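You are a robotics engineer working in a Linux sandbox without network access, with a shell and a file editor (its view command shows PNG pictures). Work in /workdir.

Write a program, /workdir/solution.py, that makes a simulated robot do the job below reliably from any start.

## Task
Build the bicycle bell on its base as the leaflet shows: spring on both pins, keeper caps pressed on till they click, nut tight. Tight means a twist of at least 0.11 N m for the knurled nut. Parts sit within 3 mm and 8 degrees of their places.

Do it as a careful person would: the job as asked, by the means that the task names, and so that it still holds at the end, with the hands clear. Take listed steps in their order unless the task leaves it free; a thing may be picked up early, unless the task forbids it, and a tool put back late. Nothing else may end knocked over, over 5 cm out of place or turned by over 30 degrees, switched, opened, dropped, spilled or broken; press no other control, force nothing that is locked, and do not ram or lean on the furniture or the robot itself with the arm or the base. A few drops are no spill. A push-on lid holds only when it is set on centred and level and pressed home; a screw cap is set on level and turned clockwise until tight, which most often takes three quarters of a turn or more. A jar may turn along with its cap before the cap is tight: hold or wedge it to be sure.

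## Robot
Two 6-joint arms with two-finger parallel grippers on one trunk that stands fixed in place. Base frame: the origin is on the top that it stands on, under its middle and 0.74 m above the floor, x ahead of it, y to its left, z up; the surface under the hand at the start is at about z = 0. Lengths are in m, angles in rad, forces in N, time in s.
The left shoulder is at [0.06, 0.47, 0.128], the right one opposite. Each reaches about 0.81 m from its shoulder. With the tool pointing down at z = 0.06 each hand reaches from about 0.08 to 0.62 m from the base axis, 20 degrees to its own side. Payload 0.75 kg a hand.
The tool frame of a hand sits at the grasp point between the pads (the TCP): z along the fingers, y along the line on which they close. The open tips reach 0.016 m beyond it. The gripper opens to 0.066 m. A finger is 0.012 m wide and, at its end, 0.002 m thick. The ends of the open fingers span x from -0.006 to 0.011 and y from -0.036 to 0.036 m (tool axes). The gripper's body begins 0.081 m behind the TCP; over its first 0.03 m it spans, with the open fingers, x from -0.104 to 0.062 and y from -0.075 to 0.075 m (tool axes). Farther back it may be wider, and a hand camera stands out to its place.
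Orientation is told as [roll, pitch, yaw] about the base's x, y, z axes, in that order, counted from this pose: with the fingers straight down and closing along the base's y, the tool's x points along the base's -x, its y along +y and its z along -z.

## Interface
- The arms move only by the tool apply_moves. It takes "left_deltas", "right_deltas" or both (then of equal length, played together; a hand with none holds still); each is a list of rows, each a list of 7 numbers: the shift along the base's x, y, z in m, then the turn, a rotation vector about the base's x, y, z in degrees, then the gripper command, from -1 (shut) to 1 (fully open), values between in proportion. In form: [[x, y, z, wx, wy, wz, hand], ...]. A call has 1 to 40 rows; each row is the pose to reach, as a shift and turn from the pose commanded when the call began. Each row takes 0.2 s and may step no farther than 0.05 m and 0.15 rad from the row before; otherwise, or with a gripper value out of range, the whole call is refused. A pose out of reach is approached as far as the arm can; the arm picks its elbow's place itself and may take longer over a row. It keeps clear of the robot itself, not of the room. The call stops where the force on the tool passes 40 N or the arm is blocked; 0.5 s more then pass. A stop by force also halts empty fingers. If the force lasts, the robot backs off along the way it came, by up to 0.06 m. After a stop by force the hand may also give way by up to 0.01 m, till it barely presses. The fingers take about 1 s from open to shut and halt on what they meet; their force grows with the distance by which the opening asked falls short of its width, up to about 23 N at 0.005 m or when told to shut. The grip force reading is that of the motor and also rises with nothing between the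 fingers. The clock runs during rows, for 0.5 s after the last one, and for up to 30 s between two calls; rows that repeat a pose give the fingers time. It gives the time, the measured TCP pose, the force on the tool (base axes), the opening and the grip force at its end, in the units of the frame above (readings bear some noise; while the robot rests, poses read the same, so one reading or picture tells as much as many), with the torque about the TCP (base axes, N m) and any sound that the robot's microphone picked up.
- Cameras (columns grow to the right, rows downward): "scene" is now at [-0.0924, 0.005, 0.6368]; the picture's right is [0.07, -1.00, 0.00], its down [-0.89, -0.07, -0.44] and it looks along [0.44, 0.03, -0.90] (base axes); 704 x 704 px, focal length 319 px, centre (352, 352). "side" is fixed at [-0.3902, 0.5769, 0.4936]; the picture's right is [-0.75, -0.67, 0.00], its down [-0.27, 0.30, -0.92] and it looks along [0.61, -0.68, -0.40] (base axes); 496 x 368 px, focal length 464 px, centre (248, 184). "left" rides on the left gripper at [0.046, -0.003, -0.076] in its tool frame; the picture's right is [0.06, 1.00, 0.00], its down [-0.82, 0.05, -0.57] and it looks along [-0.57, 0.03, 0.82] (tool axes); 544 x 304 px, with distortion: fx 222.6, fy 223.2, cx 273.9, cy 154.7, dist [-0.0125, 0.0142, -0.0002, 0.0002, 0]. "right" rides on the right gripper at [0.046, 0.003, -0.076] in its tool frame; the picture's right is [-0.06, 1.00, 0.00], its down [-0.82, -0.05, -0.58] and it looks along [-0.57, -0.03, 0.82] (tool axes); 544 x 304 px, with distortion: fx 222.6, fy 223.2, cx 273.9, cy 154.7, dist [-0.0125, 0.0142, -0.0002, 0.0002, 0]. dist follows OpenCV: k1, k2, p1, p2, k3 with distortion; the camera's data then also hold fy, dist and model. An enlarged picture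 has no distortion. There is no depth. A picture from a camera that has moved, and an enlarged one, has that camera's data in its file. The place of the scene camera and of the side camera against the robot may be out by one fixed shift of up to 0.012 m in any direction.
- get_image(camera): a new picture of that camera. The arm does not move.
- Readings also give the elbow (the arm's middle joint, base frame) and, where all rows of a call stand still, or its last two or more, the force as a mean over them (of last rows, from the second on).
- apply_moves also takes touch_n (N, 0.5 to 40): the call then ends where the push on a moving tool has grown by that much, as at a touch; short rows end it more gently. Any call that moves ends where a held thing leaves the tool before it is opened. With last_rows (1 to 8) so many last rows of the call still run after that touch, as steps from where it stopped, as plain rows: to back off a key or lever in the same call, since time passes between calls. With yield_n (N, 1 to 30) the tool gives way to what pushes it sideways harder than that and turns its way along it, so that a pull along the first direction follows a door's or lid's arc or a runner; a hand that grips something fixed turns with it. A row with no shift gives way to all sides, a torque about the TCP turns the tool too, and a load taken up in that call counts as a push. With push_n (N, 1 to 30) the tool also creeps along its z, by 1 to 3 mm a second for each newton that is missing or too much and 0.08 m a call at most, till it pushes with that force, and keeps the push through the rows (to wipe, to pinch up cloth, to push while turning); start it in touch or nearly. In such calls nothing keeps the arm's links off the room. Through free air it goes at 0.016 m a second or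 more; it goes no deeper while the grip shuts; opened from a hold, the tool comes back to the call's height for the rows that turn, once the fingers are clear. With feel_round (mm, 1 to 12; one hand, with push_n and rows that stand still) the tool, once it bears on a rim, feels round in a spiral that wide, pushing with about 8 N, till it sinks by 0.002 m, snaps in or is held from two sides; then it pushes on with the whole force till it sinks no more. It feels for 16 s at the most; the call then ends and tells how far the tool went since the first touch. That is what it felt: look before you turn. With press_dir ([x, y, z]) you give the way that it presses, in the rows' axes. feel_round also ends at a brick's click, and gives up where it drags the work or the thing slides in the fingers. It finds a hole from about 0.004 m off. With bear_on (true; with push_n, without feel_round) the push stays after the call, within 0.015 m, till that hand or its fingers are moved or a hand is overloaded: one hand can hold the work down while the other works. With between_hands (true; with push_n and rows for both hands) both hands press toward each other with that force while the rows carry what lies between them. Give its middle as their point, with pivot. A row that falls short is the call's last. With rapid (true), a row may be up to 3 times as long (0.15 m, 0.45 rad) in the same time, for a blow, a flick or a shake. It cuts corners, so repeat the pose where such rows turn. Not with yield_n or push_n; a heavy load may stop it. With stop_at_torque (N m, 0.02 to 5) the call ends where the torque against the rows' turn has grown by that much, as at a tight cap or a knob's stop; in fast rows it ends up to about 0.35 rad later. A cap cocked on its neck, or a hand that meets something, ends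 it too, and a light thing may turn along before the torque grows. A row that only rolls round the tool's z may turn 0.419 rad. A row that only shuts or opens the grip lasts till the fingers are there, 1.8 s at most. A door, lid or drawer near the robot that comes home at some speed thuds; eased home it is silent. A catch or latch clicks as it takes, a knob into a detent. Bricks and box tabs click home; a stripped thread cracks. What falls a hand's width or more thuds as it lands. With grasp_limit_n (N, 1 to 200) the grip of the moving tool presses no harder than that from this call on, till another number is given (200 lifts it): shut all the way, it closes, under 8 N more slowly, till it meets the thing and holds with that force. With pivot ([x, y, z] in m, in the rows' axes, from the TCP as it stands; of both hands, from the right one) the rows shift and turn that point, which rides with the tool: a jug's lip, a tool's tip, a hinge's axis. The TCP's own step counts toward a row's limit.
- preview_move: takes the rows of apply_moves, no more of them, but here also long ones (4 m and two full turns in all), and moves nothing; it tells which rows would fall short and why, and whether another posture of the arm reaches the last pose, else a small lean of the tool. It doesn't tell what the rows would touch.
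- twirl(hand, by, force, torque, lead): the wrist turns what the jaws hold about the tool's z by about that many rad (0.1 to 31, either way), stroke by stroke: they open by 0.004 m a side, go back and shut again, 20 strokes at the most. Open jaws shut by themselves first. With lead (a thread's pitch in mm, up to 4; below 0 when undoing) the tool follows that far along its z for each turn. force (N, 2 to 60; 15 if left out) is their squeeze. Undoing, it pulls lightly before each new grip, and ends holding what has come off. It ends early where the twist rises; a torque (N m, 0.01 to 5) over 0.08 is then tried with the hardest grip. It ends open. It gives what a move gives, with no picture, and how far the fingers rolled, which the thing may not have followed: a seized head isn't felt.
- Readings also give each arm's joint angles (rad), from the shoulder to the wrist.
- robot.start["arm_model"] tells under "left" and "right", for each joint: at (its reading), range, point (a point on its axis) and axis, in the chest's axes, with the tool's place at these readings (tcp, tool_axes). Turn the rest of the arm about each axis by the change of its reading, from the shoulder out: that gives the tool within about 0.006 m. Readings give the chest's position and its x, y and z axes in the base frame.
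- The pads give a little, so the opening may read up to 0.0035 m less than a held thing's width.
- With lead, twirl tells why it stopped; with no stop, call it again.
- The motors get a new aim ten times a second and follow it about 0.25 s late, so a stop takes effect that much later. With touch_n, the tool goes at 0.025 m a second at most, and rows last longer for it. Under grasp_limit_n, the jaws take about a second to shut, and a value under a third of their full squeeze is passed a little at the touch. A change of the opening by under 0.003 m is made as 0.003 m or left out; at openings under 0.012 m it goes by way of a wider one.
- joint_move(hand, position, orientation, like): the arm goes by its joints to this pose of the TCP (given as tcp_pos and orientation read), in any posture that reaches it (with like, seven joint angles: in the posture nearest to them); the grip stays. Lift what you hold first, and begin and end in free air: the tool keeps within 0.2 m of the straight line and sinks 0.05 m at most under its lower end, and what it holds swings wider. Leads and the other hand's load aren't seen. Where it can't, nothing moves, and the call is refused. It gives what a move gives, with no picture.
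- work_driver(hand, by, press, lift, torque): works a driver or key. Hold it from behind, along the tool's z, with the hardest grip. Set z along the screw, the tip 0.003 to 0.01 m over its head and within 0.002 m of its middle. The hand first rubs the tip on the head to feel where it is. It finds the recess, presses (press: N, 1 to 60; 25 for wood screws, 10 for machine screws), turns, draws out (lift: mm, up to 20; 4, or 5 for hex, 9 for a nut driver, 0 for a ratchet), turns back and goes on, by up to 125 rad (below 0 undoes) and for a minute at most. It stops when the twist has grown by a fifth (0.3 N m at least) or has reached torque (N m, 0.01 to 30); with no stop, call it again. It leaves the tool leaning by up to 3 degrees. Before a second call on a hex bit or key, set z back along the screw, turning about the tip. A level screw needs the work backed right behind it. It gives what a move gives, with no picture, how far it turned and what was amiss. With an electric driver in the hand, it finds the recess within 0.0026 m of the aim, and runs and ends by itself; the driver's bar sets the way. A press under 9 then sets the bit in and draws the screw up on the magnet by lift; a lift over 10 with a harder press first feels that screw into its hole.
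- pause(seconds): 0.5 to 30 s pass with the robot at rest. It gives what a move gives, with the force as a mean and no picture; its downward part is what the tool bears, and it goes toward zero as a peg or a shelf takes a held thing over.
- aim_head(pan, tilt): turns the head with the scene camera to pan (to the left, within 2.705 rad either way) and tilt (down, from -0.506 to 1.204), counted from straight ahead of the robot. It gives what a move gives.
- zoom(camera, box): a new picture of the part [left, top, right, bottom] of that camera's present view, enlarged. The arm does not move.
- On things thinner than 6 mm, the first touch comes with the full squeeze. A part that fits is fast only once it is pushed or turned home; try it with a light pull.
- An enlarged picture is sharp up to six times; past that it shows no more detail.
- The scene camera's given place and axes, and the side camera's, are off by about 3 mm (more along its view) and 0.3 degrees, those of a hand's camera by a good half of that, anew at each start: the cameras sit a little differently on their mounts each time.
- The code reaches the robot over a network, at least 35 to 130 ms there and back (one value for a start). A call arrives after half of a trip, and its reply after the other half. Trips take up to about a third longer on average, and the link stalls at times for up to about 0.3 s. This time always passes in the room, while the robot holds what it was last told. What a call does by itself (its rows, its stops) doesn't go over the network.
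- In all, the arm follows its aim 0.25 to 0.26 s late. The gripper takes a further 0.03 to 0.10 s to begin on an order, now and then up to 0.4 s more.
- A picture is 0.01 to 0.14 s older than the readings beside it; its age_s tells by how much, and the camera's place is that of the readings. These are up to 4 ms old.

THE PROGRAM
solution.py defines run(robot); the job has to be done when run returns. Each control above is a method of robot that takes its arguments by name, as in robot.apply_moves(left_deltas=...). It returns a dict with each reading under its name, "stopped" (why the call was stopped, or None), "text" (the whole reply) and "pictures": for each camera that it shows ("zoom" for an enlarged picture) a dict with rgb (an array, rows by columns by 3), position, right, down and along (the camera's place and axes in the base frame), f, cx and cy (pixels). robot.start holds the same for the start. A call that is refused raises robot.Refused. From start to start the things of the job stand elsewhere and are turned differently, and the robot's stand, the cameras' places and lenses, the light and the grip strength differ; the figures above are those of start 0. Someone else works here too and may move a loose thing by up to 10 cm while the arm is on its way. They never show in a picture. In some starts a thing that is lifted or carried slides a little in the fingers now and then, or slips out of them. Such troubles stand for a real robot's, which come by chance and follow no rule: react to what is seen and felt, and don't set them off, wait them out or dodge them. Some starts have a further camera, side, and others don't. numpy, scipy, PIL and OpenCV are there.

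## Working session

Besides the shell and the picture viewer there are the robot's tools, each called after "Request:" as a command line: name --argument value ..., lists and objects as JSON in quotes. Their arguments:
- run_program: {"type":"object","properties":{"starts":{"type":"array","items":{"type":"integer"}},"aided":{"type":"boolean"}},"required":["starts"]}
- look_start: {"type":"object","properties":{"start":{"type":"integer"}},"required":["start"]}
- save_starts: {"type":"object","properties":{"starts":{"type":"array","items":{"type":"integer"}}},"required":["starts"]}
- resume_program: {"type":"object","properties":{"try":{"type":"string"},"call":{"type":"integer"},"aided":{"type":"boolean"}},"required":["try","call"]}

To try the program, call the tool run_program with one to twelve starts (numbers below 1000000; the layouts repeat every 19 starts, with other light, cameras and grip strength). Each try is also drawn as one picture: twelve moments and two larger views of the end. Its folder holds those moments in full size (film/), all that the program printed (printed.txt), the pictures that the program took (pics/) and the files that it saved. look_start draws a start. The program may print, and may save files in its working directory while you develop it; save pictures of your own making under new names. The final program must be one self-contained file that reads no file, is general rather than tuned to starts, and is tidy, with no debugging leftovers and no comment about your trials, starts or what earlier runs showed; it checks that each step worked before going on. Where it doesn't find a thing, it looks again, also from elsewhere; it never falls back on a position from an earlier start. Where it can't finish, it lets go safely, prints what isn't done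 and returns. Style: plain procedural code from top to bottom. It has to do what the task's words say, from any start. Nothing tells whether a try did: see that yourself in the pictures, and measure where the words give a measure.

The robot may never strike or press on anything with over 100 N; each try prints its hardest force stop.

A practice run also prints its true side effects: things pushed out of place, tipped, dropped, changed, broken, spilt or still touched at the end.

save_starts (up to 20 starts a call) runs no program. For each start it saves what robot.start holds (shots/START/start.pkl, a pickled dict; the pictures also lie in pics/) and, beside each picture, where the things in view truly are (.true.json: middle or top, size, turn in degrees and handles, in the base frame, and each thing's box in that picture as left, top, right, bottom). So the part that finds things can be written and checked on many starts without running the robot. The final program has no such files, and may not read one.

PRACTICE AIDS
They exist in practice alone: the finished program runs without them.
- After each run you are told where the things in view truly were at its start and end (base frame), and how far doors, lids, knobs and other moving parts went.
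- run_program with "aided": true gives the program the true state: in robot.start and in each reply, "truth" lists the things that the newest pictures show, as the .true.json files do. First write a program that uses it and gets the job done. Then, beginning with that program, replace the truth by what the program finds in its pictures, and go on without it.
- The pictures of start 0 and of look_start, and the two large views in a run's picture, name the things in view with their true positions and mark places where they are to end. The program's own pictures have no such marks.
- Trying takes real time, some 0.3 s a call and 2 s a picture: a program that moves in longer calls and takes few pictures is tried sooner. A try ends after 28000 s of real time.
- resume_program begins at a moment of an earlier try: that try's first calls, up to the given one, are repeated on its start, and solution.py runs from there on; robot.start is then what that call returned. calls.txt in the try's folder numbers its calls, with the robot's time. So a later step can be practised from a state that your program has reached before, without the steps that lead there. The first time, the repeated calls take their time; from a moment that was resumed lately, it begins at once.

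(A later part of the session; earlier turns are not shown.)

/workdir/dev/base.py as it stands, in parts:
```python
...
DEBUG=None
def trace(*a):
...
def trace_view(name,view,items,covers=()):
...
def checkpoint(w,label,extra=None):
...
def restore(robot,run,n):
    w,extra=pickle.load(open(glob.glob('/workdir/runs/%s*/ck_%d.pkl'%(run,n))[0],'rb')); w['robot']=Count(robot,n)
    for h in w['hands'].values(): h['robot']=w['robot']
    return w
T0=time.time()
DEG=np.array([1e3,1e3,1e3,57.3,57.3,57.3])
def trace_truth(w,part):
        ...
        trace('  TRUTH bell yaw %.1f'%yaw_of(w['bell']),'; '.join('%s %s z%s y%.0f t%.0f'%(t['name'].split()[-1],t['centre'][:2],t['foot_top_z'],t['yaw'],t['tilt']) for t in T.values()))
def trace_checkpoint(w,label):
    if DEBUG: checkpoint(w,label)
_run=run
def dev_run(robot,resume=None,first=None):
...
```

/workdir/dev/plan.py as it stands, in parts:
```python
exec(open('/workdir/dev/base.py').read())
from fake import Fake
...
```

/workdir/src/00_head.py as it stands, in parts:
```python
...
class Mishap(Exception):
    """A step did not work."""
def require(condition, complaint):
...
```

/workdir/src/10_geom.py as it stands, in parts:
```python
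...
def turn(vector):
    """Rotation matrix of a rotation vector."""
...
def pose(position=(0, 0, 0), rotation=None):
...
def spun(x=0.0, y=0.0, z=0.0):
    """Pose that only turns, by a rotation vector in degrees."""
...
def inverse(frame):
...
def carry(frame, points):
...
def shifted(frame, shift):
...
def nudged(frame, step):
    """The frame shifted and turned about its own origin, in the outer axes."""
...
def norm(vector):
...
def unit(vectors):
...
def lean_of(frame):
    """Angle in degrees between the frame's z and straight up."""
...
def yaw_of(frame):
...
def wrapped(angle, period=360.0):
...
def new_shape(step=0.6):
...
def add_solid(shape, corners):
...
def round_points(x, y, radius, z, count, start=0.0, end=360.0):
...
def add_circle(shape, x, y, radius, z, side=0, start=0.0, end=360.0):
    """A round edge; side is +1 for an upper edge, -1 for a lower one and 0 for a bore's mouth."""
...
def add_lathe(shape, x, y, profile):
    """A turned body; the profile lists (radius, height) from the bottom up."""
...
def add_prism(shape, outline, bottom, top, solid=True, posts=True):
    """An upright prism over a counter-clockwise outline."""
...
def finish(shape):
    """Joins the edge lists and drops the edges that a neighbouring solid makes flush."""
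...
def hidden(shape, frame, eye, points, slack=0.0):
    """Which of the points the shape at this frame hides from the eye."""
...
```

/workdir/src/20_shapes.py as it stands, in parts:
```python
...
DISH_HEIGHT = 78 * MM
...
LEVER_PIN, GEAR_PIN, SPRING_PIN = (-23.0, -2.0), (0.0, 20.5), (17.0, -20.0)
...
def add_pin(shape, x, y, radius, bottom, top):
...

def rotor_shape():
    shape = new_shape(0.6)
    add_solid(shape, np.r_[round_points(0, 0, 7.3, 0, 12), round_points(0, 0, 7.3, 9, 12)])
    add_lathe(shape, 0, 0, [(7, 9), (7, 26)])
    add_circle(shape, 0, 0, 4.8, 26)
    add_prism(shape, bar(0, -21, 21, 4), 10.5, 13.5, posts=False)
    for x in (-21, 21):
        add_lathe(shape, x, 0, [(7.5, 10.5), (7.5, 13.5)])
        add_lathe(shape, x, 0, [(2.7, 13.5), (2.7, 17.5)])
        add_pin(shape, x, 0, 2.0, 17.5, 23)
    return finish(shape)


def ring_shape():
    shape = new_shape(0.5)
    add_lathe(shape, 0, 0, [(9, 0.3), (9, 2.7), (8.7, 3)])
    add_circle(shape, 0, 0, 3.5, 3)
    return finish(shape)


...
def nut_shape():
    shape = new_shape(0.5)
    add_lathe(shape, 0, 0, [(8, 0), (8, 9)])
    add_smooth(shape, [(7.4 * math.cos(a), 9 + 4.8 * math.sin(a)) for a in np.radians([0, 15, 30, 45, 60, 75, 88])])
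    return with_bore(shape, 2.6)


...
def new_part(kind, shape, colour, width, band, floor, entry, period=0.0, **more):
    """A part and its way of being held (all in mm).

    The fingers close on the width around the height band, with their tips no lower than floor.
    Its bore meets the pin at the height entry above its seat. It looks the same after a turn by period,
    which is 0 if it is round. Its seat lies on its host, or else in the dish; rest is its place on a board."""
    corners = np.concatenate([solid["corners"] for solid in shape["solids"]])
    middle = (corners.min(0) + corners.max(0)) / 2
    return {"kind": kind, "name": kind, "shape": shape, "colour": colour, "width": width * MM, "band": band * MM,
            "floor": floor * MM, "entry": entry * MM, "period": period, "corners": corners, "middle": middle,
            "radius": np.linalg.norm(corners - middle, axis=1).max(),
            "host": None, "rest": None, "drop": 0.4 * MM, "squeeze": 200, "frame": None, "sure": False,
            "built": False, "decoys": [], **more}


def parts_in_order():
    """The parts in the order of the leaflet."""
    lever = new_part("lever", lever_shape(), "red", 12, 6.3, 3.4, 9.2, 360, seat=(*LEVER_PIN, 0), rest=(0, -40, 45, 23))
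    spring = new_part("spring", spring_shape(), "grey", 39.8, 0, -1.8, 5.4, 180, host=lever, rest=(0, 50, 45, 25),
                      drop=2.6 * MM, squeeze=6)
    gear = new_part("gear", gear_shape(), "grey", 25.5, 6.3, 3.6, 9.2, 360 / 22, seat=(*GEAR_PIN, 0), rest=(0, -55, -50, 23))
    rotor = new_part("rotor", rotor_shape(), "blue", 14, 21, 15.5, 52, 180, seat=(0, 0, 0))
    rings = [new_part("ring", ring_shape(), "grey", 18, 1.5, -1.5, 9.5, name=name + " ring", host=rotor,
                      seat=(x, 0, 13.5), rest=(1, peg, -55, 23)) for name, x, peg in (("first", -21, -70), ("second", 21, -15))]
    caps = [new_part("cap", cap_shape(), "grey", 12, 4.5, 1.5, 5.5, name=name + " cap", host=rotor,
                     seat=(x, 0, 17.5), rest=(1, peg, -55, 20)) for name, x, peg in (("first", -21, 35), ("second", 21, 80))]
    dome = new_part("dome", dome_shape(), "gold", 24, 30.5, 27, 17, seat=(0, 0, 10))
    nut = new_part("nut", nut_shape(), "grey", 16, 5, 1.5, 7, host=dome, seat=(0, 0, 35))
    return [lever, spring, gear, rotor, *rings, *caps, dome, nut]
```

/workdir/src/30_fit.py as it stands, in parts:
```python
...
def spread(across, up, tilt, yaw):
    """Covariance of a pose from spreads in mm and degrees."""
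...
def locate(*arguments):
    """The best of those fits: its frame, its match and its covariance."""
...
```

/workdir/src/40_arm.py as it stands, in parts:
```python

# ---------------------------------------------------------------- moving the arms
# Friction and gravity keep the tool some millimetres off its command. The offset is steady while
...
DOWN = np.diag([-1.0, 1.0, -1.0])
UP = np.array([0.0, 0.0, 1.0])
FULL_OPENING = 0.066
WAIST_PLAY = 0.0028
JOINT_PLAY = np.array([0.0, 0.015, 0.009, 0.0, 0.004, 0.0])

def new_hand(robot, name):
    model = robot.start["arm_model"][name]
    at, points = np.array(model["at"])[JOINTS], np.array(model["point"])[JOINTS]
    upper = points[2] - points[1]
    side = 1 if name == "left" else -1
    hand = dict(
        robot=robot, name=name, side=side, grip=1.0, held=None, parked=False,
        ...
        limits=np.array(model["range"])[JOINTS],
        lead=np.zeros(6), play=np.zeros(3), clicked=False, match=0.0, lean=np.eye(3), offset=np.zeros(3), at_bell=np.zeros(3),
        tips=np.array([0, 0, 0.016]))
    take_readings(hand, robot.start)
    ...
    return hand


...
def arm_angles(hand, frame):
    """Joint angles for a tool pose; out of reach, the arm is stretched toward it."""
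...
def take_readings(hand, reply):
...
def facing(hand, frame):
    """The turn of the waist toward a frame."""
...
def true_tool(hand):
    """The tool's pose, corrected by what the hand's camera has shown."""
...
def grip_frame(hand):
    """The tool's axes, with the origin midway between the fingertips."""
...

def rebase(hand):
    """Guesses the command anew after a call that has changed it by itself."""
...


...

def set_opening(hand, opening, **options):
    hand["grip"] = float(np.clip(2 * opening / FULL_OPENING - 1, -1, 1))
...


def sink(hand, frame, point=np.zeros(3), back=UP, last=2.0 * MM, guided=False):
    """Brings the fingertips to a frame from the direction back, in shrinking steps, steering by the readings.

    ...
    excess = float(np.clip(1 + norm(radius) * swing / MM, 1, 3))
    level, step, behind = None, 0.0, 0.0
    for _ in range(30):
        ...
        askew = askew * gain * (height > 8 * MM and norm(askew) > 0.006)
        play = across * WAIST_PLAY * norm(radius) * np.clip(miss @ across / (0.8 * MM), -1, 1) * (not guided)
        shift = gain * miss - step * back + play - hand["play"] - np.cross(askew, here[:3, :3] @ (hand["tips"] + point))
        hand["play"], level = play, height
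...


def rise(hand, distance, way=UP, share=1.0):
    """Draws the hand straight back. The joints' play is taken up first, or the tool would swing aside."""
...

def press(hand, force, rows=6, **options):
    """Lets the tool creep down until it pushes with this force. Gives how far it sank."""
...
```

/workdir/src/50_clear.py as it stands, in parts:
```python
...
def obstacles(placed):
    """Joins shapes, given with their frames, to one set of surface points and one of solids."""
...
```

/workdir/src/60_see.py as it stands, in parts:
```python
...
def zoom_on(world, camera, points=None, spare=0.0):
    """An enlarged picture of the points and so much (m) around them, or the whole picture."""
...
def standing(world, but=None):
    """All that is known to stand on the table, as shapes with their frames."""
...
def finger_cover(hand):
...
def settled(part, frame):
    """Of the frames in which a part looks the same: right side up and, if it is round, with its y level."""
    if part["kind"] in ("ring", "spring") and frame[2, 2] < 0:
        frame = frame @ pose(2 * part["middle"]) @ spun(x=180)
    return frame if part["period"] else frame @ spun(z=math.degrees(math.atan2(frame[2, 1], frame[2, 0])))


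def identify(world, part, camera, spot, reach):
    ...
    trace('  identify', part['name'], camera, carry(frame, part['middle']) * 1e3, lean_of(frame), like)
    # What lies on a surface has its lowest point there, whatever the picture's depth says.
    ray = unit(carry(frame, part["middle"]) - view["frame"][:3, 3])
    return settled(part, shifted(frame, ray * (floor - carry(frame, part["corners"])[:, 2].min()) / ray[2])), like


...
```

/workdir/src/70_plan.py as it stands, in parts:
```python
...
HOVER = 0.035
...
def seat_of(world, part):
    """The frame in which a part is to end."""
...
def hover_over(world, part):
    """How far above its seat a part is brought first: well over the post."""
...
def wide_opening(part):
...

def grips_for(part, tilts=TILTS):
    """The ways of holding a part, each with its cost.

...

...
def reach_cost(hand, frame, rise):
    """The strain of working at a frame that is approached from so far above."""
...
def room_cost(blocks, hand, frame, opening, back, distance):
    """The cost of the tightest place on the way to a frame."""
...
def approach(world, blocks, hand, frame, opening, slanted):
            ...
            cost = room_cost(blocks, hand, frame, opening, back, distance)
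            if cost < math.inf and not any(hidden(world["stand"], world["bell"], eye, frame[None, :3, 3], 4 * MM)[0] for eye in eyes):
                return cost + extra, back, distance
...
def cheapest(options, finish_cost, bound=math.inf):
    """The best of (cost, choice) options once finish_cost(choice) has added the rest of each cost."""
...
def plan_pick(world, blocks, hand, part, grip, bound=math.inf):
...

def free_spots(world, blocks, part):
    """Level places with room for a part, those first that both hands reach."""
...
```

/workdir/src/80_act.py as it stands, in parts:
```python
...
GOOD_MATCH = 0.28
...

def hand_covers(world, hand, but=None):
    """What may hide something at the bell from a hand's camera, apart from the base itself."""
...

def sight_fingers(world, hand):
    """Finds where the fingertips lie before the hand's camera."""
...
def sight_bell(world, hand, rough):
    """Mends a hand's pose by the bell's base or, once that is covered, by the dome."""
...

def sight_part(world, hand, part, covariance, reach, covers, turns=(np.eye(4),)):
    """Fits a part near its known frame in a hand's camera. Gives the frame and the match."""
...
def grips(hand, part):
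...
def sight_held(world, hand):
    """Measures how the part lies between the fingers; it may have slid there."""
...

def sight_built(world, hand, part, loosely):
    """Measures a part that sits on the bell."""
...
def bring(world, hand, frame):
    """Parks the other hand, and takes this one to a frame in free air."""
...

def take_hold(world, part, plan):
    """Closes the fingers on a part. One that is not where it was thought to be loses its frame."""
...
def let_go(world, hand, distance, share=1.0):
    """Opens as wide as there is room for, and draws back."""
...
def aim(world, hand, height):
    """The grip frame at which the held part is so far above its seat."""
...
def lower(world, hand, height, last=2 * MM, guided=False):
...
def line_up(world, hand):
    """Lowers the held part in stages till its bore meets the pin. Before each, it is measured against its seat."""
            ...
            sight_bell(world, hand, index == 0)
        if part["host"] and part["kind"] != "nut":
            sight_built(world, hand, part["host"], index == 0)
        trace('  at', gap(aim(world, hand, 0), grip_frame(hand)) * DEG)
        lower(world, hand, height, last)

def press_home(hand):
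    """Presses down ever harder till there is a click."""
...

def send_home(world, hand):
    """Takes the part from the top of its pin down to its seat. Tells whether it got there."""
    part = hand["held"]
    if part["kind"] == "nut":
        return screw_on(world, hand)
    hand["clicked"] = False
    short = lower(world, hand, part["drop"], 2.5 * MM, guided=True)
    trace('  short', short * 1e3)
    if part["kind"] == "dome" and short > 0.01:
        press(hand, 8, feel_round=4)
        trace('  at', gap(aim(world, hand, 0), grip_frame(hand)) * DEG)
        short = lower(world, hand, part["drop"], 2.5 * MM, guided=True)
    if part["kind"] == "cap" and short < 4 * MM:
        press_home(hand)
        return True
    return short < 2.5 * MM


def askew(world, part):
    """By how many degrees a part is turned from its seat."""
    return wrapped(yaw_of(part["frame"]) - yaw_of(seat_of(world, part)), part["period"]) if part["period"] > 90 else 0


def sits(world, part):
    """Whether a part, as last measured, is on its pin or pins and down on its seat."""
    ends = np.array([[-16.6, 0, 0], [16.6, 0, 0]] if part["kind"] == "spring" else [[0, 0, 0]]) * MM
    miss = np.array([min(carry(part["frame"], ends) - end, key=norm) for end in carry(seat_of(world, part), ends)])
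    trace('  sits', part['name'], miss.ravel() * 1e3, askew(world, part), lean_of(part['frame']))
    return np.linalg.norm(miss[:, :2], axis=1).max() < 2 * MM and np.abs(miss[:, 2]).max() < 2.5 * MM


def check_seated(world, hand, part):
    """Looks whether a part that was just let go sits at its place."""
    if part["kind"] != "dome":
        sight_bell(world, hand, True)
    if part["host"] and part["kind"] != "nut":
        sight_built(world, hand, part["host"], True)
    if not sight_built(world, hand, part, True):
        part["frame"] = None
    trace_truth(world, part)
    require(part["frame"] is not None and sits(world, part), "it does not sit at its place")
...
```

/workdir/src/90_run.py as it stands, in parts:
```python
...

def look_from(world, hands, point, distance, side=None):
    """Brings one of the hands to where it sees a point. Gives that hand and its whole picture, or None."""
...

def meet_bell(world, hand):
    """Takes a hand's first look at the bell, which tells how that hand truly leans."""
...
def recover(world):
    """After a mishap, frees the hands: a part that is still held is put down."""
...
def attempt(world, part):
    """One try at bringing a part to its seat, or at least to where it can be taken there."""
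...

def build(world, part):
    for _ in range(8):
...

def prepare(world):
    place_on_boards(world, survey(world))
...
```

```bash
cd /workdir; cp -r src /workdir/dev/src_018; python - <<'E'
import re
def sub(f,a,b,n=1):
    s=open('src/'+f).read(); assert s.count(a)>=1,(f,a); open('src/'+f,'w').write(s.replace(a,b) if n==0 else s.replace(a,b,n))
def between(f,a,b,new):
    s=open('src/'+f).read(); i=s.index(a); j=s.index(b,i) if b else len(s); open('src/'+f,'w').write(s[:i]+new+s[j:])
# ---- shapes
between('20_shapes.py','def rotor_shape','def ring_shape','''def rotor_shape(rings=(), caps=()):
    """The rotor, with rings and caps on the pins at the given x. Its rings are loose, so they only hide things."""
    shape = new_shape(0.6)
    add_solid(shape, np.r_[round_points(0, 0, 7.3, 0, 12), round_points(0, 0, 7.3, 9, 12)])
    add_lathe(shape, 0, 0, [(7, 9), (7, 26)])
    add_circle(shape, 0, 0, 4.8, 26)
    add_prism(shape, bar(0, -21, 21, 4), 10.5, 13.5, posts=False)
    for x in (-21, 21):
        add_lathe(shape, x, 0, [(7.5, 10.5), (7.5, 13.5)])
        if x in rings:
            add_solid(shape, np.r_[round_points(x, 0, 9.6, 13.3, 16), round_points(x, 0, 9.6, 16.5, 16)])
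        if x in caps:
            add_lathe(shape, x, 0, [(6, 17.5), (6, 24.5), (5, 25.5)])
        else:
            add_lathe(shape, x, 0, [(2.7, 16.5 if x in rings else 13.5), (2.7, 17.5)])
            add_pin(shape, x, 0, 2.0, 17.5, 23)
    return finish(shape)


''')
sub('20_shapes.py','(7.4 * math.cos(a), 9 + 4.8','(7.3 * math.cos(a), 9 + 4.8')
sub('20_shapes.py','''    which is 0 if it is round. Its seat lies on its host, or else in the dish; rest is its place on a board."""''',
'''    which is 0 if it is round. Its seat lies on its host, or else in the dish; rest is its place on a board.
    It is let go at the height drop above its seat, or up to slack higher."""''')
sub('20_shapes.py','''"drop": 0.4 * MM, "squeeze": 200, "frame": None, "sure": False,
            "built": False, "decoys": [], **more}''','''"drop": 0.4 * MM, "slack": 2.5 * MM, "squeeze": 200,
            "frame": None, "sure": False, "built": False, "fast": False, "decoys": [], **more}''')
sub('20_shapes.py','seat=(*LEVER_PIN, 0), rest=(0, -40, 45, 23))','seat=(*LEVER_PIN, 0), rest=(0, -40, 45, 23),\n                     slack=4 * MM)')
sub('20_shapes.py','seat=(*GEAR_PIN, 0), rest=(0, -55, -50, 23))','seat=(*GEAR_PIN, 0), rest=(0, -55, -50, 23),\n                    slack=4 * MM)')
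sub('20_shapes.py','52, 180, seat=(0, 0, 0))','52, 180, seat=(0, 0, 0), slack=0.012)')
sub('20_shapes.py','"grey", 12, 4.5, 1.5, 5.5,','"grey", 12, 4.5, 2.0, 5.5,')
sub('20_shapes.py','27, 17, seat=(0, 0, 10))','27, 17, seat=(0, 0, 10), slack=6 * MM)')
sub('20_shapes.py','host=dome, seat=(0, 0, 35))','host=dome, seat=(0, 0, 35), drop=4.8 * MM)')
# ---- arm
between('40_arm.py','def rebase','def set_opening','''def play(hand, steps, **options):
    """Plays rows that are given as steps from the commanded pose. Tells whether they were in reach."""
    rows = np.c_[steps[:, :3], np.degrees(steps[:, 3:]), np.full(len(steps), hand["grip"])]
    reply = hand["robot"].apply_moves(**{hand["name"] + "_deltas": rows.tolist()}, **options)
    hand["command"], hand["parked"] = nudged(hand["command"], steps[-1]), False
    take_readings(hand, reply)
    if reply["stopped"]:
        hand["lead"] = np.zeros(6)
    elif "out of reach" not in reply["text"]:
        return True
    hand["command"], hand["play"] = nudged(hand["read"], hand["lead"]), np.zeros(3)
    require(not reply["stopped"] or "torque grew" in reply["stopped"], reply["stopped"])
    return False


def send(hand, commands, **options):
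    """Plays commanded tool poses, with as many rows between them as the step limits need."""
    poses, last = [], hand["command"]
    for command in commands:
        step = gap(last, command)
        count = max(1, math.ceil(norm(step[:3]) / 0.045), math.ceil(norm(step[3:]) / 0.14))
        poses += [nudged(last, step * (index + 1) / count) for index in range(count)]
        last = command
    while poses:
        steps = np.array([gap(hand["command"], item) for item in poses[:40]])
        count = len(steps) if np.linalg.norm(steps[:, 3:], axis=1).max() < 2.8 else 19
        if not play(hand, steps[:count], **options):
            return False
        poses = poses[count:]
    return True


def roll(hand, angle, **options):
    """Rolls the wrist alone, clockwise as seen from the arm. Tells whether it went all the way."""
    angles = np.linspace(0, angle, math.ceil(abs(angle) / 0.39) + 1)[1:, None] if angle else np.zeros((1, 1))
    return play(hand, angles * np.r_[0, 0, 0, hand["command"][:3, 2]], **options)


def anchor(hand):
    """In free air, makes the command exactly what it is thought to be."""
    angles = Rotation.from_matrix(hand["command"][:3, :3] @ DOWN).as_euler("xyz")
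    take_readings(hand, hand["robot"].joint_move(hand=hand["name"], position=hand["command"][:3, 3].tolist(),
                                                 orientation=angles.tolist(), like=hand["reply"][hand["name"] + "_joint angles"]))


''')
sub('40_arm.py','WAIST_PLAY = 0.0028\n','')
sub('40_arm.py','lead=np.zeros(6), play=np.zeros(3), clicked=False, match=0.0, lean=np.eye(3), offset=np.zeros(3), at_bell=np.zeros(3),\n        tips','lead=np.zeros(6), play=np.zeros(3), waist_play=0.0025, clicked=False, match=0.0,\n        lean=np.eye(3), offset=np.zeros(3), at_bell=np.zeros(3), tips')
sub('40_arm.py','level, step, behind = None, 0.0, 0.0','level, step, behind, aside = None, 0.0, 0.0, 0.0')
sub('40_arm.py','''        play = across * WAIST_PLAY * norm(radius) * np.clip(miss @ across / (0.8 * MM), -1, 1) * (not guided)
''','''        if 0.5 * MM < abs(aside) < 2 * MM and not guided:
            left_over = miss @ across / aside
            hand["waist_play"] *= 0.85 if left_over < -0.6 else 1.08 if left_over > 0.8 and hand["waist_play"] < 0.003 else 1
        aside = miss @ across
        play = across * hand["waist_play"] * norm(radius) * np.clip(aside / (0.8 * MM), -1, 1) * (not guided)
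''')
between('40_arm.py','def press(',None,'''def vertical_force(hand):
    return hand["reply"][hand["name"] + "_ft_force"][2]


def press(hand, force):
    """Presses down ever harder, till there is a click or the force is reached, and eases off again."""
    start = hand["command"]
    r0 = grip_frame(hand)
    for _ in range(30):
        if hand["clicked"] or vertical_force(hand) > force:
            break
        step = np.clip((force - vertical_force(hand)) * 0.4 * MM, 1.5 * MM, 3.5 * MM)
        if not send(hand, [shifted(hand["command"], -step * UP)] * 2):
            break
        trace('   press', gap(start, hand['command'])[2] * 1e3, gap(r0, grip_frame(hand)) * DEG, hand['reply'][hand['name'] + '_ft_force'], hand['reply'][hand['name'] + '_ft_torque'], 1e3 * (arm_angles(hand, hand['command']) - arm_angles(hand, hand['read'])), arm_angles(hand, hand['read']))
    send(hand, [nudged(hand["command"], gap(hand["command"], start) * share) for share in (0.3, 0.6, 1, 1)])
''')
# ---- see
sub('60_see.py','''    if part["kind"] in ("ring", "spring") and frame[2, 2] < 0:
        frame = frame @ pose(2 * part["middle"]) @ spun(x=180)
''','''    if part["kind"] in ("ring", "spring") and frame[2, 2] < 0:
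        frame = frame @ pose(2 * part["middle"]) @ spun(x=180)
    if part["kind"] in ("cap", "nut") and lean_of(frame) < 25:
        frame = pose(carry(frame, part["middle"]) - part["middle"])
''')
sub('60_see.py','''    # What lies on a surface has its lowest point there, whatever the picture's depth says.
    ray = unit(carry(frame, part["middle"]) - view["frame"][:3, 3])
    return settled(part, shifted(frame, ray * (floor - carry(frame, part["corners"])[:, 2].min()) / ray[2])), like''','''    # What lies on a surface has its lowest point there, whatever the picture's depth says.
    frame = settled(part, frame)
    ray = unit(carry(frame, part["middle"]) - view["frame"][:3, 3])
    return shifted(frame, ray * (floor - carry(frame, part["corners"])[:, 2].min()) / ray[2]), like''')
# ---- plan
sub('70_plan.py','''            if cost < math.inf and not any(hidden(world["stand"], world["bell"], eye, frame[None, :3, 3], 4 * MM)[0] for eye in eyes):''',
'''            blind = frame[2, 3] < DISH_HEIGHT and any(hidden(world["stand"], world["bell"], eye, frame[None, :3, 3], 4 * MM)[0] for eye in eyes)
            if cost < math.inf and not blind:''')
sub('70_plan.py','def free_spots','''def plan_turning(world, part):
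    """The best hand and grip for turning a part where it sits."""
    blocks = obstacles(standing(world))
    options = [(cost + 0.3 * hand["parked"], (hand, grip)) for hand in world["hands"].values() for cost, grip in grips_for(part)]
    return cheapest(options, lambda choice: plan_pick(world, blocks, choice[0], part, choice[1]))[1]


def plan_press(world, part):
    """A hand and a grip frame for pressing on a cap with the shut fingertips."""
    top, blocks, options = carry(part["frame"], [0, 0, part["corners"][:, 2].max()]), obstacles(standing(world, part)), []
    for hand, yaw, lean in itertools.product(world["hands"].values(), range(0, 360, 15), (2, 8, 14, 20)):
        # The arm yields inward under the load, so the hand leans outward, and across its fingers if it can.
        frame = pose(top, facing(hand, pose(top))) @ spun(y=-lean) @ spun(z=yaw) @ pose(rotation=DOWN)
        cost = (lean / 12) ** 2 + abs(math.cos(math.radians(yaw))) + 0.3 * hand["parked"]
        options.append((cost + reach_cost(hand, frame, HOVER), (hand, frame)))
    return cheapest(options, lambda choice: (room_cost(blocks, *choice, 0.0, UP, HOVER), choice))[1]


def free_spots''')
# ---- act
between('80_act.py','def hand_covers','def sight_fingers','''def hand_covers(world, hand, *apart_from):
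    """What may hide something at the bell from a hand's camera, apart from the base itself."""
    others = [part for part in world["parts"] if not any(part is other for other in apart_from)]
    covers = [finger_cover(hand)] + [(part["shape"], part["frame"], 0.4 * MM) for part in others if part["built"]]
    return covers + [(part["shape"], grip_frame(hand) @ hand["hold"], MM) for part in others if part is hand["held"]]


''')
between('80_act.py','def sight_part','def grips','''def sight_part(world, hand, part, covariance, reach, covers, turns=(np.eye(4),), depths=(0,)):
    """Fits a part near its known frame in a hand's camera. Gives the frame and the match.

    The search starts from each of the turns, and from each of the depths, which are shares of its distance."""
    view = zoom_on(world, hand["name"], carry(part["frame"], part["corners"]), reach + 3 * MM)
    about, away = pose(part["middle"]), carry(part["frame"], part["middle"]) - view["frame"][:3, 3]
    guesses = [shifted(part["frame"], depth * away) @ about @ turned @ inverse(about) for turned in turns for depth in depths]
    seen, match, _ = locate(part["shape"], guesses, [view], covariance, reach, covers)
    trace_view(part['kind'], view, [(part["shape"], seen)], covers)
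    trace('  part', part['name'], match, gap(part['frame'], seen) * DEG)
    return seen, match


''')
between('80_act.py','def sight_built','# ------','''def sight_built(world, hand, part, across, swing):
    """Measures a part on the bell that may be so many mm from its seat, and have swung by so many degrees."""
    riders = [other for other in world["parts"] if other["host"] is part and other["built"] and part["kind"] == "rotor"]
    place = seat_of(world, part)[:3, 3] + UP * part["drop"] * (part["kind"] == "nut") / 2
    model = dict(part, frame=pose(place, turn(UP * math.radians(yaw_of(part["frame"])))))
    if riders:
        model["shape"] = rotor_shape(*([other["seat"][0] for other in riders if other["kind"] == kind] for kind in ("ring", "cap")))
    covers = hand_covers(world, hand, part, *riders) + [(world["post"], world["bell"], 0)]
    turns = [spun(z=yaw) for yaw in range(-swing, swing + 1, 5)] if part["period"] > 90 else [np.eye(4)]
    covariance = spread(across, across, 1.0, 4 if swing else 2)
    seen, match = sight_part(world, hand, model, covariance, 2 * across * MM, covers, turns, (0, -0.02, 0.02) if across > 1 else (0,))
    if match > GOOD_MATCH:
        part["frame"] = seen
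        for rider in riders:
            rider["frame"] = seat_of(world, rider)
    return match > GOOD_MATCH


def follow_part(world, hand, part, reach):
    """Fits a part that is to be taken in a hand's camera. What it seems shifted by is put down to the hand."""
    covers = hand_covers(world, hand, part) + [(world["post" if part["frame"][2, 3] > 0.07 else "stand"], world["bell"], MM)]
    turns = [spun(z=yaw) for yaw in ((0, -6, 6) if part["period"] and reach > 5 * MM else (0,))]
    depths = (0, -0.04, 0.04) if reach > 3 * MM else (0,)
    seen, match = sight_part(world, hand, part, spread(reach / MM, min(reach / MM, 4), 1, 3), reach, covers, turns, depths)
    if match > GOOD_MATCH:
        shift = carry(part["frame"], part["middle"]) - carry(seen, part["middle"])
        hand["offset"], part["frame"] = hand["offset"] + shift, shifted(seen, shift)
    return match > GOOD_MATCH


''')
sub('80_act.py','''        if part["host"] and part["kind"] != "nut":
            sight_built(world, hand, part["host"], index == 0)
''','''        if part["host"] and part["kind"] != "nut" and index < 2:
            sight_built(world, hand, part["host"], 0.7, 0 if index else 10)
''')
between('80_act.py','def press_home',None,'''def send_home(world, hand):
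    """Takes the part from the top of its pin down to its seat. Tells whether it got there."""
    part = hand["held"]
    short = lower(world, hand, part["drop"], 2.5 * MM, guided=True)
    trace('  short', short * 1e3)
    if part["kind"] not in ("cap", "nut") or hand["clicked"]:
        return short < part["slack"] or hand["clicked"]
    # These two enter by so little that only the camera can tell.
    press(hand, 8)
    sight_held(world, hand)
    sight_bell(world, hand, False)
    miss = part["frame"][:3, 3] - seat_of(world, part)[:3, 3]
    trace('  entered', miss * 1e3)
    return hand["clicked"] or miss[2] < (part["entry"] + part["drop"]) / 2 or (part["kind"] == "nut" and norm(miss[:2]) < 0.8 * MM)


def askew(world, part):
    """By how many degrees a part is turned from its seat."""
    return wrapped(yaw_of(part["frame"]) - yaw_of(seat_of(world, part)), part["period"]) if part["period"] > 90 else 0


def sits(world, part):
    """Whether a part, as last measured, is on its pin or pins and down on its seat."""
    ends = np.array([[-16.6, 0, 0], [16.6, 0, 0]] if part["kind"] == "spring" else [[0, 0, 0]]) * MM
    miss = np.array([min(carry(part["frame"], ends) - end, key=norm) for end in carry(seat_of(world, part), ends)])
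    trace('  sits', part['name'], miss.ravel() * 1e3, askew(world, part), lean_of(part['frame']))
    highest = (part["entry"] if part["kind"] == "nut" else 0) + 2.5 * MM
    return np.linalg.norm(miss[:, :2], axis=1).max() < 2 * MM and -2.5 * MM < miss[:, 2].min() and miss[:, 2].max() < highest


def seen_seated(world, hand, part):
    """Whether the hand's camera shows a part at its place; None if it does not show it at all."""
    if part["kind"] != "dome":
        sight_bell(world, hand, True)
    if part["host"] and part["kind"] != "nut":
        sight_built(world, hand, part["host"], 0.7, 25 if part["kind"] == "cap" else 10)
    return sits(world, part) if sight_built(world, hand, part, 2, 15) else None


def check_seated(world, hand, part):
    """Makes sure that a part which was just let go sits at its place, if need be by a second look from elsewhere."""
    part["built"] = True
    verdict = seen_seated(world, hand, part)
    trace_truth(world, part)
    if not verdict and look_from(world, [hand], seat_of(world, part)[:3, 3], 0.075, -grip_frame(hand)[:3, 0]):
        verdict = seen_seated(world, hand, part)
    part["built"] = bool(verdict) or part["fast"]
    if verdict is None and not part["built"]:
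        part["frame"] = None
    require(part["built"], "it does not sit at its place")


def seat(world, hand):
    """Puts the held part on its seat, lets go of it and checks it."""
    part, hand["offset"], hand["clicked"] = hand["held"], hand["at_bell"], False
    bring(world, hand, aim(world, hand, hover_over(world, part) + 5 * MM))
    for tries_left in (4, 3, 2, 1, 0):
        line_up(world, hand)
        home = send_home(world, hand)
        trace('  seated', home, gap(aim(world, hand, 0), grip_frame(hand)) * DEG)
        if home:
            break
        require(tries_left, "it does not go onto its pin")
        rise(hand, 0.03, share=0.5)
    part["fast"] = hand["clicked"] and part["kind"] == "cap"
    let_go(world, hand, hover_over(world, part))
    check_seated(world, hand, part)


# ---------------------------------------------------------------- making fast

ROLL_AXIS = np.array([-4.0, 0, 0]) * MM  # in the grip frame
STROKE = 5.4
TIGHT = 0.18


def press_on(world, cap):
    """Presses a cap till it clicks, with the shut fingertips, which cannot slide along it."""
    plan = plan_press(world, cap)
    require(plan, "no hand can press it")
    hand, frame = plan
    hand["offset"], hand["clicked"] = hand["at_bell"], False
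    set_opening(hand, 0.0)
    bring(world, hand, shifted(frame, (HOVER + 5 * MM) * UP))
    sight_bell(world, hand, True)
    sink(hand, shifted(frame, 0.012 * UP), last=4 * MM)
    require(follow_part(world, hand, cap, 4 * MM), "it was not seen under the fingers")
    trace_checkpoint(world, 'press')
    sink(hand, shifted(frame, MM * UP))
    press(hand, 33)
    cap["fast"] = hand["clicked"]
    rise(hand, HOVER)
    set_opening(hand, 0.04)
    check_seated(world, hand, cap)
    require(cap["fast"], "it did not click")


def turn_straight(world, part):
    """Turns a seated part about its pin till it points as the leaflet shows."""
    for _ in range(3):
        trace('  askew', askew(world, part))
        plan = plan_turning(world, part) if abs(askew(world, part)) > 3.5 else None
        if plan is None:
            return
        hand, frame = plan["hand"], part["frame"] @ plan["grip"]
        hand["offset"] = hand["at_bell"]
        set_opening(hand, wide_opening(part))
        bring(world, hand, shifted(frame, (HOVER + 0.015) * UP))
        for height, last in ((0.015, 4 * MM), (0.0, 2 * MM)):
            sight_bell(world, hand, height > 0)
            sight_built(world, hand, part, 0.7, 5)
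            require(sink(hand, shifted(part["frame"] @ plan["grip"], height * UP), last=last) < 4 * MM, "the fingers did not get down to it")
        set_opening(hand, 0.0)
        about, angle = pose(part["frame"][:3, 3]), -askew(world, part)
        swing = about @ spun(z=angle) @ inverse(about)
        send(hand, [nudged(hand["command"], gap(true_tool(hand), swing @ true_tool(hand)) * share) for share in (0.5, 1, 1)])
        part["frame"] = swing @ part["frame"]
        set_opening(hand, wide_opening(part))
        rise(hand, HOVER + 0.015)
        sight_bell(world, hand, True)
        sight_built(world, hand, part, 0.7, 15)
        trace_truth(world, part)


def twist(hand):
    """The torque with which the hand's roll is resisted."""
    return -hand["read"][:3, 2] @ hand["reply"][hand["name"] + "_ft_torque"]


def straddle(world, hand, nut):
    """Brings the open fingers around the nut, with the wrist's axis on the post, unless they are there."""
    def goal(height):
        heading = math.radians(yaw_of(grip_frame(hand) @ pose(rotation=DOWN)))
        return pose(seat_of(world, nut)[:3, 3] + height * UP, turn(UP * heading) @ DOWN) @ pose(-ROLL_AXIS)

    sight_bell(world, hand, True)
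    miss = gap(goal(0), grip_frame(hand))
    trace('  straddle', miss * DEG)
    if norm(miss[:2]) > 3 * MM or not 1.2 * MM < miss[2] < 7 * MM:
        if miss[2] < 0.02:
            rise(hand, 0.022)
        sink(hand, goal(0.016), ROLL_AXIS, last=4 * MM)
        sight_bell(world, hand, False)
        require(sink(hand, goal(5 * MM), ROLL_AXIS) < 3 * MM, "the fingers did not get down to it")


def tighten(hand):
    """Turns on in small steps till the twist is well over what is asked. Tells whether it came to that."""
    for _ in range(8):
        roll(hand, 0.045)
        trace('   twist', twist(hand))
        if twist(hand) > TIGHT:
            return True
        if hand["sense"] * arm_angles(hand, hand["read"])[5] > 2.88:
            break
    return False


def screw_on(world, nut):
    """Turns the nut down stroke by stroke, and tight."""
    hand, frame = plan_screwing(world, nut)
    hand["offset"] = hand["at_bell"]
    set_opening(hand, 0.03)
    bring(world, hand, frame)
    anchor(hand)
    for _ in range(14):
        roll(hand, -STROKE / 2 - hand["sense"] * arm_angles(hand, hand["command"])[5])
        straddle(world, hand, nut)
        set_opening(hand, 0.0)
        tight = grips(hand, nut) and not roll(hand, STROKE, stop_at_torque=0.08) and tighten(hand)
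        set_opening(hand, 0.03)
        if tight or not sight_built(world, hand, nut, 2, 0):
            break
    rise(hand, HOVER)
    check_seated(world, hand, nut)
    nut["fast"] = tight and nut["frame"][2, 3] < seat_of(world, nut)[2, 3] + 2.5 * MM
    require(nut["fast"], "it did not come tight")
''')
sub('70_plan.py','def free_spots','''def plan_screwing(world, nut):
    """The hand that stands best upright over the nut, and its grip frame above it."""
    options = []
    for hand in world["hands"].values():
        frame = pose(seat_of(world, nut)[:3, 3], facing(hand, world["bell"]) @ DOWN)
        options.append((reach_cost(hand, frame, HOVER) + 0.3 * hand["parked"], hand, shifted(frame, HOVER * UP)))
    return min(options, key=lambda option: option[0])[1:]


def free_spots''')
# look_from must come before use only at run time; move it to the looking section
s=open('src/90_run.py').read(); i=s.index('def look_from'); j=s.index('def meet_bell'); lf=s[i:j]; open('src/90_run.py','w').write(s[:i]+s[j:])
sub('80_act.py','def take_hold',lf+'def take_hold')
between('90_run.py','def build','def prepare','''def make_fast(world, part):
    """Does what a part needs once it is on its seat."""
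    if part["kind"] == "cap" and not part["fast"]:
        press_on(world, part)
    if part["kind"] == "nut":
        screw_on(world, part)
    if part["kind"] in ("lever", "cap"):
        turn_straight(world, part["host"] or part)


def build(world, part):
    for _ in range(8):
        trace_checkpoint(world, part['name'])
        try:
            if not part["built"]:
                attempt(world, part)
            if part["built"]:
                return make_fast(world, part)
        except Mishap as mishap:
            print("Trouble with the %s: %s" % (part["name"], mishap))
            trace('MISHAP', part['name'], mishap)
            recover(world)
    raise Mishap("the %s could not be fitted" % part["name"])


''')
sub('90_run.py','''    if part["kind"] in ("lever", "cap"):
        turn''','''    if part["name"] in ("lever", "second cap"):
        turn''')
s=open('dev/base.py').read()
s=s.replace("    for h in w['hands'].values(): h['robot']=w['robot']\n    return w","""    for h in w['hands'].values(): h['robot']=w['robot']; h.setdefault('waist_play',.0025)
    for p,f in zip(w['parts'],parts_in_order()):
        for k in ('shape','drop','slack','band','floor','entry','width','squeeze'): p[k]=f[k]
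        p.setdefault('fast',p['built'] and p['kind']=='cap')
    return w""")
s=s.replace("""def trace_checkpoint(w,label):
    if DEBUG: checkpoint(w,label)""","""def trace_checkpoint(w,label):
    if DEBUG and not any(p['name']==label and p['built'] and (p['fast'] or p['kind'] not in('cap','nut')) for p in w['parts']): checkpoint(w,label)""")
open('dev/base.py','w').write(s)
E
grep -n "rebase\|press(" src/*.py | cut -c1-120
cat > solution.py <<'E'
exec(open('/workdir/dev/base.py').read())
def run(robot): dev_run(robot,resume=('018_start3',470))
E
python -c "exec(open('/workdir/dev/base.py').read()); print(len(parts_in_order()))"
```

```text
src/40_arm.py:214:def press(hand, force):
src/70_plan.py:147:def plan_press(world, part):
src/80_act.py:242:    press(hand, 8)
src/80_act.py:312:    plan = plan_press(world, cap)
src/80_act.py:323:    press(hand, 33)
10
```

Request:
resume_program --try "018_start3" --call 470 --aided true

```text
start 3: the program ran to its end; ended at 1072 s after 575 calls; force stops 0; side effects: none; picture: runs/021_start3/film.png
truly, at the start (base frame, m): thumb lever middle [0.198, 0.261, 0.032], turned -63.0 degrees; return spring middle [0.249, 0.177, 0.025], turned -63.0 degrees; step gear middle [0.117, 0.227, 0.027], turned -63.0 degrees; bell rotor middle [0.311, -0.015, 0.013], turned 2.0 degrees; striker ring middle [0.137, -0.156, 0.025], turned -94.0 degrees; striker ring middle [0.133, -0.211, 0.025], turned -94.0 degrees; bell dome middle [0.301, -0.341, 0.025], turned -130.0 degrees; keeper cap middle [0.129, -0.26, 0.024], turned -94.0 degrees; keeper cap middle [0.126, -0.305, 0.024], turned -94.0 degrees; knurled nut middle [0.073, -0.033, 0.007], turned 12.0 degrees; dome board middle [0.187, -0.23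, 0.013], turned -94.0 degrees; leaflet middle [0.494, 0.0, 0.133], turned -78.0 degrees; stock pack middle [0.572, -0.52, 0.03], turned -98.0 degrees
truly, at the end (base frame, m): thumb lever middle [0.161, 0.071, 0.087], turned -92.0 degrees; step gear middle [0.191, 0.04, 0.082], turned -98.0 degrees; bell rotor middle [0.17, 0.04, 0.091], turned -89.0 degrees; striker ring middle [0.17, 0.062, 0.093], turned 121.0 degrees; striker ring middle [0.17, 0.019, 0.093], turned -1.0 degrees; bell dome middle [0.17, 0.04, 0.106], turned -164.0 degrees; keeper cap middle [0.17, 0.061, 0.1], turned 141.0 degrees; keeper cap middle [0.17, 0.019, 0.1], turned -48.0 degrees; knurled nut middle [0.17, 0.04, 0.13], turned 4.0 degrees; dome board middle [0.187, -0.23, 0.013], turned -94.0 degrees; gear board middle [0.186, 0.201, 0.016], turned -63.0 degrees; stock pack middle [0.572, -0.52, 0.03], turned -98.0 degrees
The bell is built.
time 833
```

```bash
cd /workdir; cat runs/021_start3/printed.txt | tail; grep -n "press\|entered\|sits\|askew\|REPLY\|MISHAP\|twist\|straddle\|checkpoint" runs/021_start3/dbg.txt | tr -s ' ' | cut -c1-210 | head -90
```

```text
The bell is built.
time 833
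1: askew -2.1
2:#### checkpoint 470 first cap t=302
78: press -1.8 [-0.1 0.62 -0.7 0.06 -0. -0. ] [-0.7, 2.6, 6.6] [-0.28, 0.07, -0.03] [ 2.82 3.65 3.3 -12.54 -6.62 6.25] [ 1.38 0.55 1.17 -0.02 1.19 -0.16]
79: press -3.3 [ 0. 0.72 -1.2 0.06 -0. -0. ] [0.6, 1.9, 8.8] [-0.34, 0.09, -0.03] [ 2.98 3.85 6.34 -12.63 -9.85 6.55] [ 1.38 0.56 1.17 -0.02 1.19 -0.16]
84: entered [0.48 0.34 0.4 ]
102: sits first cap [-0.07 -0.23 0.62] 0 0.24
118:#### checkpoint 559 press t=380
124: press -3.5 [-0.19 0.27 -1.5 -0.11 -0.03 -0. ] [0.3, 0.2, 7.2] [0.23, 0.01, -0.01] [ 6.13 9.06 10.21 -16.91 -20.61 4.94] [ 1.3 0.22 1.64 0.09 1.22 -1.49]
125: press -7.0 [ 0.12 -0.07 -2.61 -0.22 -0.06 -0. ] [1.0, -0.1, 17.4] [0.4, 0.0, 0.04] [ 6.52 11.64 14.84 -16.56 -25.85 4.77] [ 1.3 0.22 1.64 0.09 1.22 -1.49]
126: press -10.5 [ 0.64 -0.45 -3.11 -0.49 -0.13 -0. ] [-0.4, 2.4, 19.9] [0.34, -0.02, 0.03] [ 7.22 16.57 18.11 -15.94 -29.1 4.72] [ 1.3 0.22 1.65 0.09 1.21 -1.49]
127: press -14.0 [ 0.57 -0.06 -3.82 -0.89 -0.25 0.11] [0.7, 2.7, 20.6] [0.38, -0.05, 0.05] [ 6.86 25.66 14.66 -14.99 -27.56 1.71] [ 1.3 0.21 1.66 0.09 1.2 -1.49]
128: REPLY None heard: snap
129: press -17.5 [ 0.88 -0.21 -3.92 -1.05 -0.29 0.11] [0.2, 6.0, 27.6] [0.49, -0.08, 0.04] [ 7.33 30.73 19.22 -14.45 -34.22 1.33] [ 1.3 0.21 1.66 0.09 1.19 -1.49]
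143: sits first cap [-0.06 0.07 -0.28] 0 0.25
145:#### checkpoint 582 second cap t=400
228: entered [0.35 0.11 0.79]
246: sits second cap [-0.07 -0.13 1.1 ] 0 0.2
262:#### checkpoint 672 press t=482
268: press -3.5 [ 0.19 0.54 -1.6 0.13 0.03 -0. ] [1.8, 7.4, 3.4] [-0.23, 0.03, -0.03] [ -5.6 -10.44 -4.57 12.44 1.2 -5.23] [ 1.37 0.49 1.24 -0.06 1.34 1.62]
269: press -7.0 [-0.01 -0.16 -4.2 0.12 0.03 -0. ] [2.5, 6.9, 7.5] [-0.28, 0.08, 0.01] [-5.72 -7.36 -6.64 12.47 0.18 -5.42] [ 1.37 0.49 1.25 -0.06 1.33 1.62]
270: press -10.5 [ 0.08 -0.1 -4.3 0.31 0.05 -0. ] [1.8, 5.4, 11.1] [-0.31, 0.17, -0.01] [-5.15 -3.15 -2.23 11.43 -5.35 -4.28] [ 1.37 0.49 1.25 -0.06 1.32 1.62]
271: press -14.0 [ 0.12 -0.23 -4.41 0.81 -0.07 -0.01] [1.5, 4.0, 13.8] [-0.31, 0.21, 0.0] [-5.14 6.62 -7.38 11.81 -0.98 -4.2 ] [ 1.37 0.48 1.27 -0.06 1.31 1.62]
272: press -17.5 [ 0.36 0.05 -4.52 1.02 -0.17 -0.01] [0.7, 2.3, 15.8] [-0.36, 0.19, 0.02] [-5.27 10.9 -3.21 12.93 -5.48 -4.16] [ 1.37 0.48 1.27 -0.06 1.3 1.62]
273: press -21.0 [ 0.79 0.12 -4.83 1.24 -0.28 -0. ] [0.4, 0.7, 16.6] [-0.38, 0.22, 0.02] [-4.92 15.73 -0.62 14.02 -8.92 -3.69] [ 1.37 0.48 1.27 -0.06 1.3 1.62]
274: press -24.5 [ 1.02 0.13 -5.03 1.57 -0.35 -0.01] [0.3, -3.1, 16.1] [-0.15, 0.16, 0.01] [-4.54 22.68 -1.27 14.19 -9.2 -3.11] [ 1.37 0.48 1.28 -0.06 1.29 1.62]
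275: press -28.0 [ 1.26 0.21 -5.64 1.78 -0.46 -0.06] [0.4, -2.3, 17.0] [-0.32, 0.2, -0.02] [ -4.64 27.6 0.17 15.45 -11.67 -4.19] [ 1.37 0.47 1.29 -0.07 1.28 1.62]
276: REPLY None heard: snap
277: press -31.5 [ 1.58 0.14 -5.95 1.88 -0.54 -0.12] [0.2, -3.8, 21.6] [-0.42, 0.25, -0.01] [ -4.46 31.7 4.11 16.55 -17.8 -4.87] [ 1.37 0.47 1.29 -0.07 1.28 1.62]
291: sits second cap [ 0.1 0.15 -0.2 ] 0 0.28
293: askew 0.96
294:#### checkpoint 699 dome t=508
351: REPLY None right hand out of reach, approached as far as the arm can: row 26 (row 26: the arm is stretched; short by 0.007 m and 0.07 rad)
407: sits dome [-1.27 0.09 0.72] 0 0.98
409:#### checkpoint 801 nut t=602
472:#### checkpoint 859 nut t=658
551: press -2.48 [-0.1 0.3 -1.1 -0. -0. -0. ] [1.4, -5.0, 9.7] [0.21, -0.03, -0.02] [ 0.94 4.97 4.52 -6.84 -5.92 -4.56] [ 1.31 0.32 1.42 0.07 1.41 -0.38]
560: entered [-0.14 -4.2 6.66]
601: press -2.4 [ 0.42 -0.05 -0.3 -0.15 -0.08 0.13] [3.7, -5.8, 4.6] [0.23, 0.08, -0.06] [ 7.44 -12.3 1.69 -4.28 -5.01 -1.65] [ 1.24 0.14 1.69 0.22 1.08 -0.55]
602: press -3.9 [ 0.42 -0.08 -0.4 -0.26 -0.05 0.13] [3.6, -4.8, 8.0] [0.31, 0.03, -0.03] [ 7.87 -10.17 3.25 -5.14 -7. -1.39] [ 1.24 0.14 1.69 0.22 1.07 -0.55]
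603: press -5.4 [ 0.44 -0.13 -0.41 -0.4 -0.13 0.15] [3.8, -2.9, 6.9] [0.31, 0.05, -0.01] [ 7.39 -7.34 4.29 -3.8 -7.94 -3.07] [ 1.24 0.14 1.7 0.22 1.07 -0.55]
604: press -6.9 [ 0.55 -0.12 -0.51 -0.7 -0.17 0.15] [3.5, -3.4, 9.7] [0.28, 0.01, -0.07] [ 7.88 -2.92 2.22 -4.68 -5.04 -2.3 ] [ 1.24 0.14 1.7 0.22 1.06 -0.55]
611: entered [1.81 0.61 5.75]
623: sits nut [1.1 0.29 4.96] 0 1.2
630: straddle [ 1.05 -3.79 52.08 0.49 0.24 0. ]
650: straddle [-0.99 1.43 4.61 0.13 0.23 0. ]
657: straddle [-0.31 1.25 4.85 -0.01 0.05 0. ]
664: straddle [-0.14 1.34 5.52 -0.12 0.06 -0. ]
671: straddle [-0.13 1.31 6.02 -0.17 0.06 -0. ]
678: straddle [-0.21 0.85 6.66 -0.4 0.04 -0. ]
685: straddle [-0.34 0.97 6.7 -0.41 0.1 -0. ]
686: REPLY stopped in row 14 (left hand): the torque grew by the amount asked; the commanded pose is now the measured one stopped in row 14 (left hand): the torque grew by the amount asked; the commanded pose i
687: twist 0.2
698: sits nut [ 1.79 -0.75 0.07] 0 1.59
```

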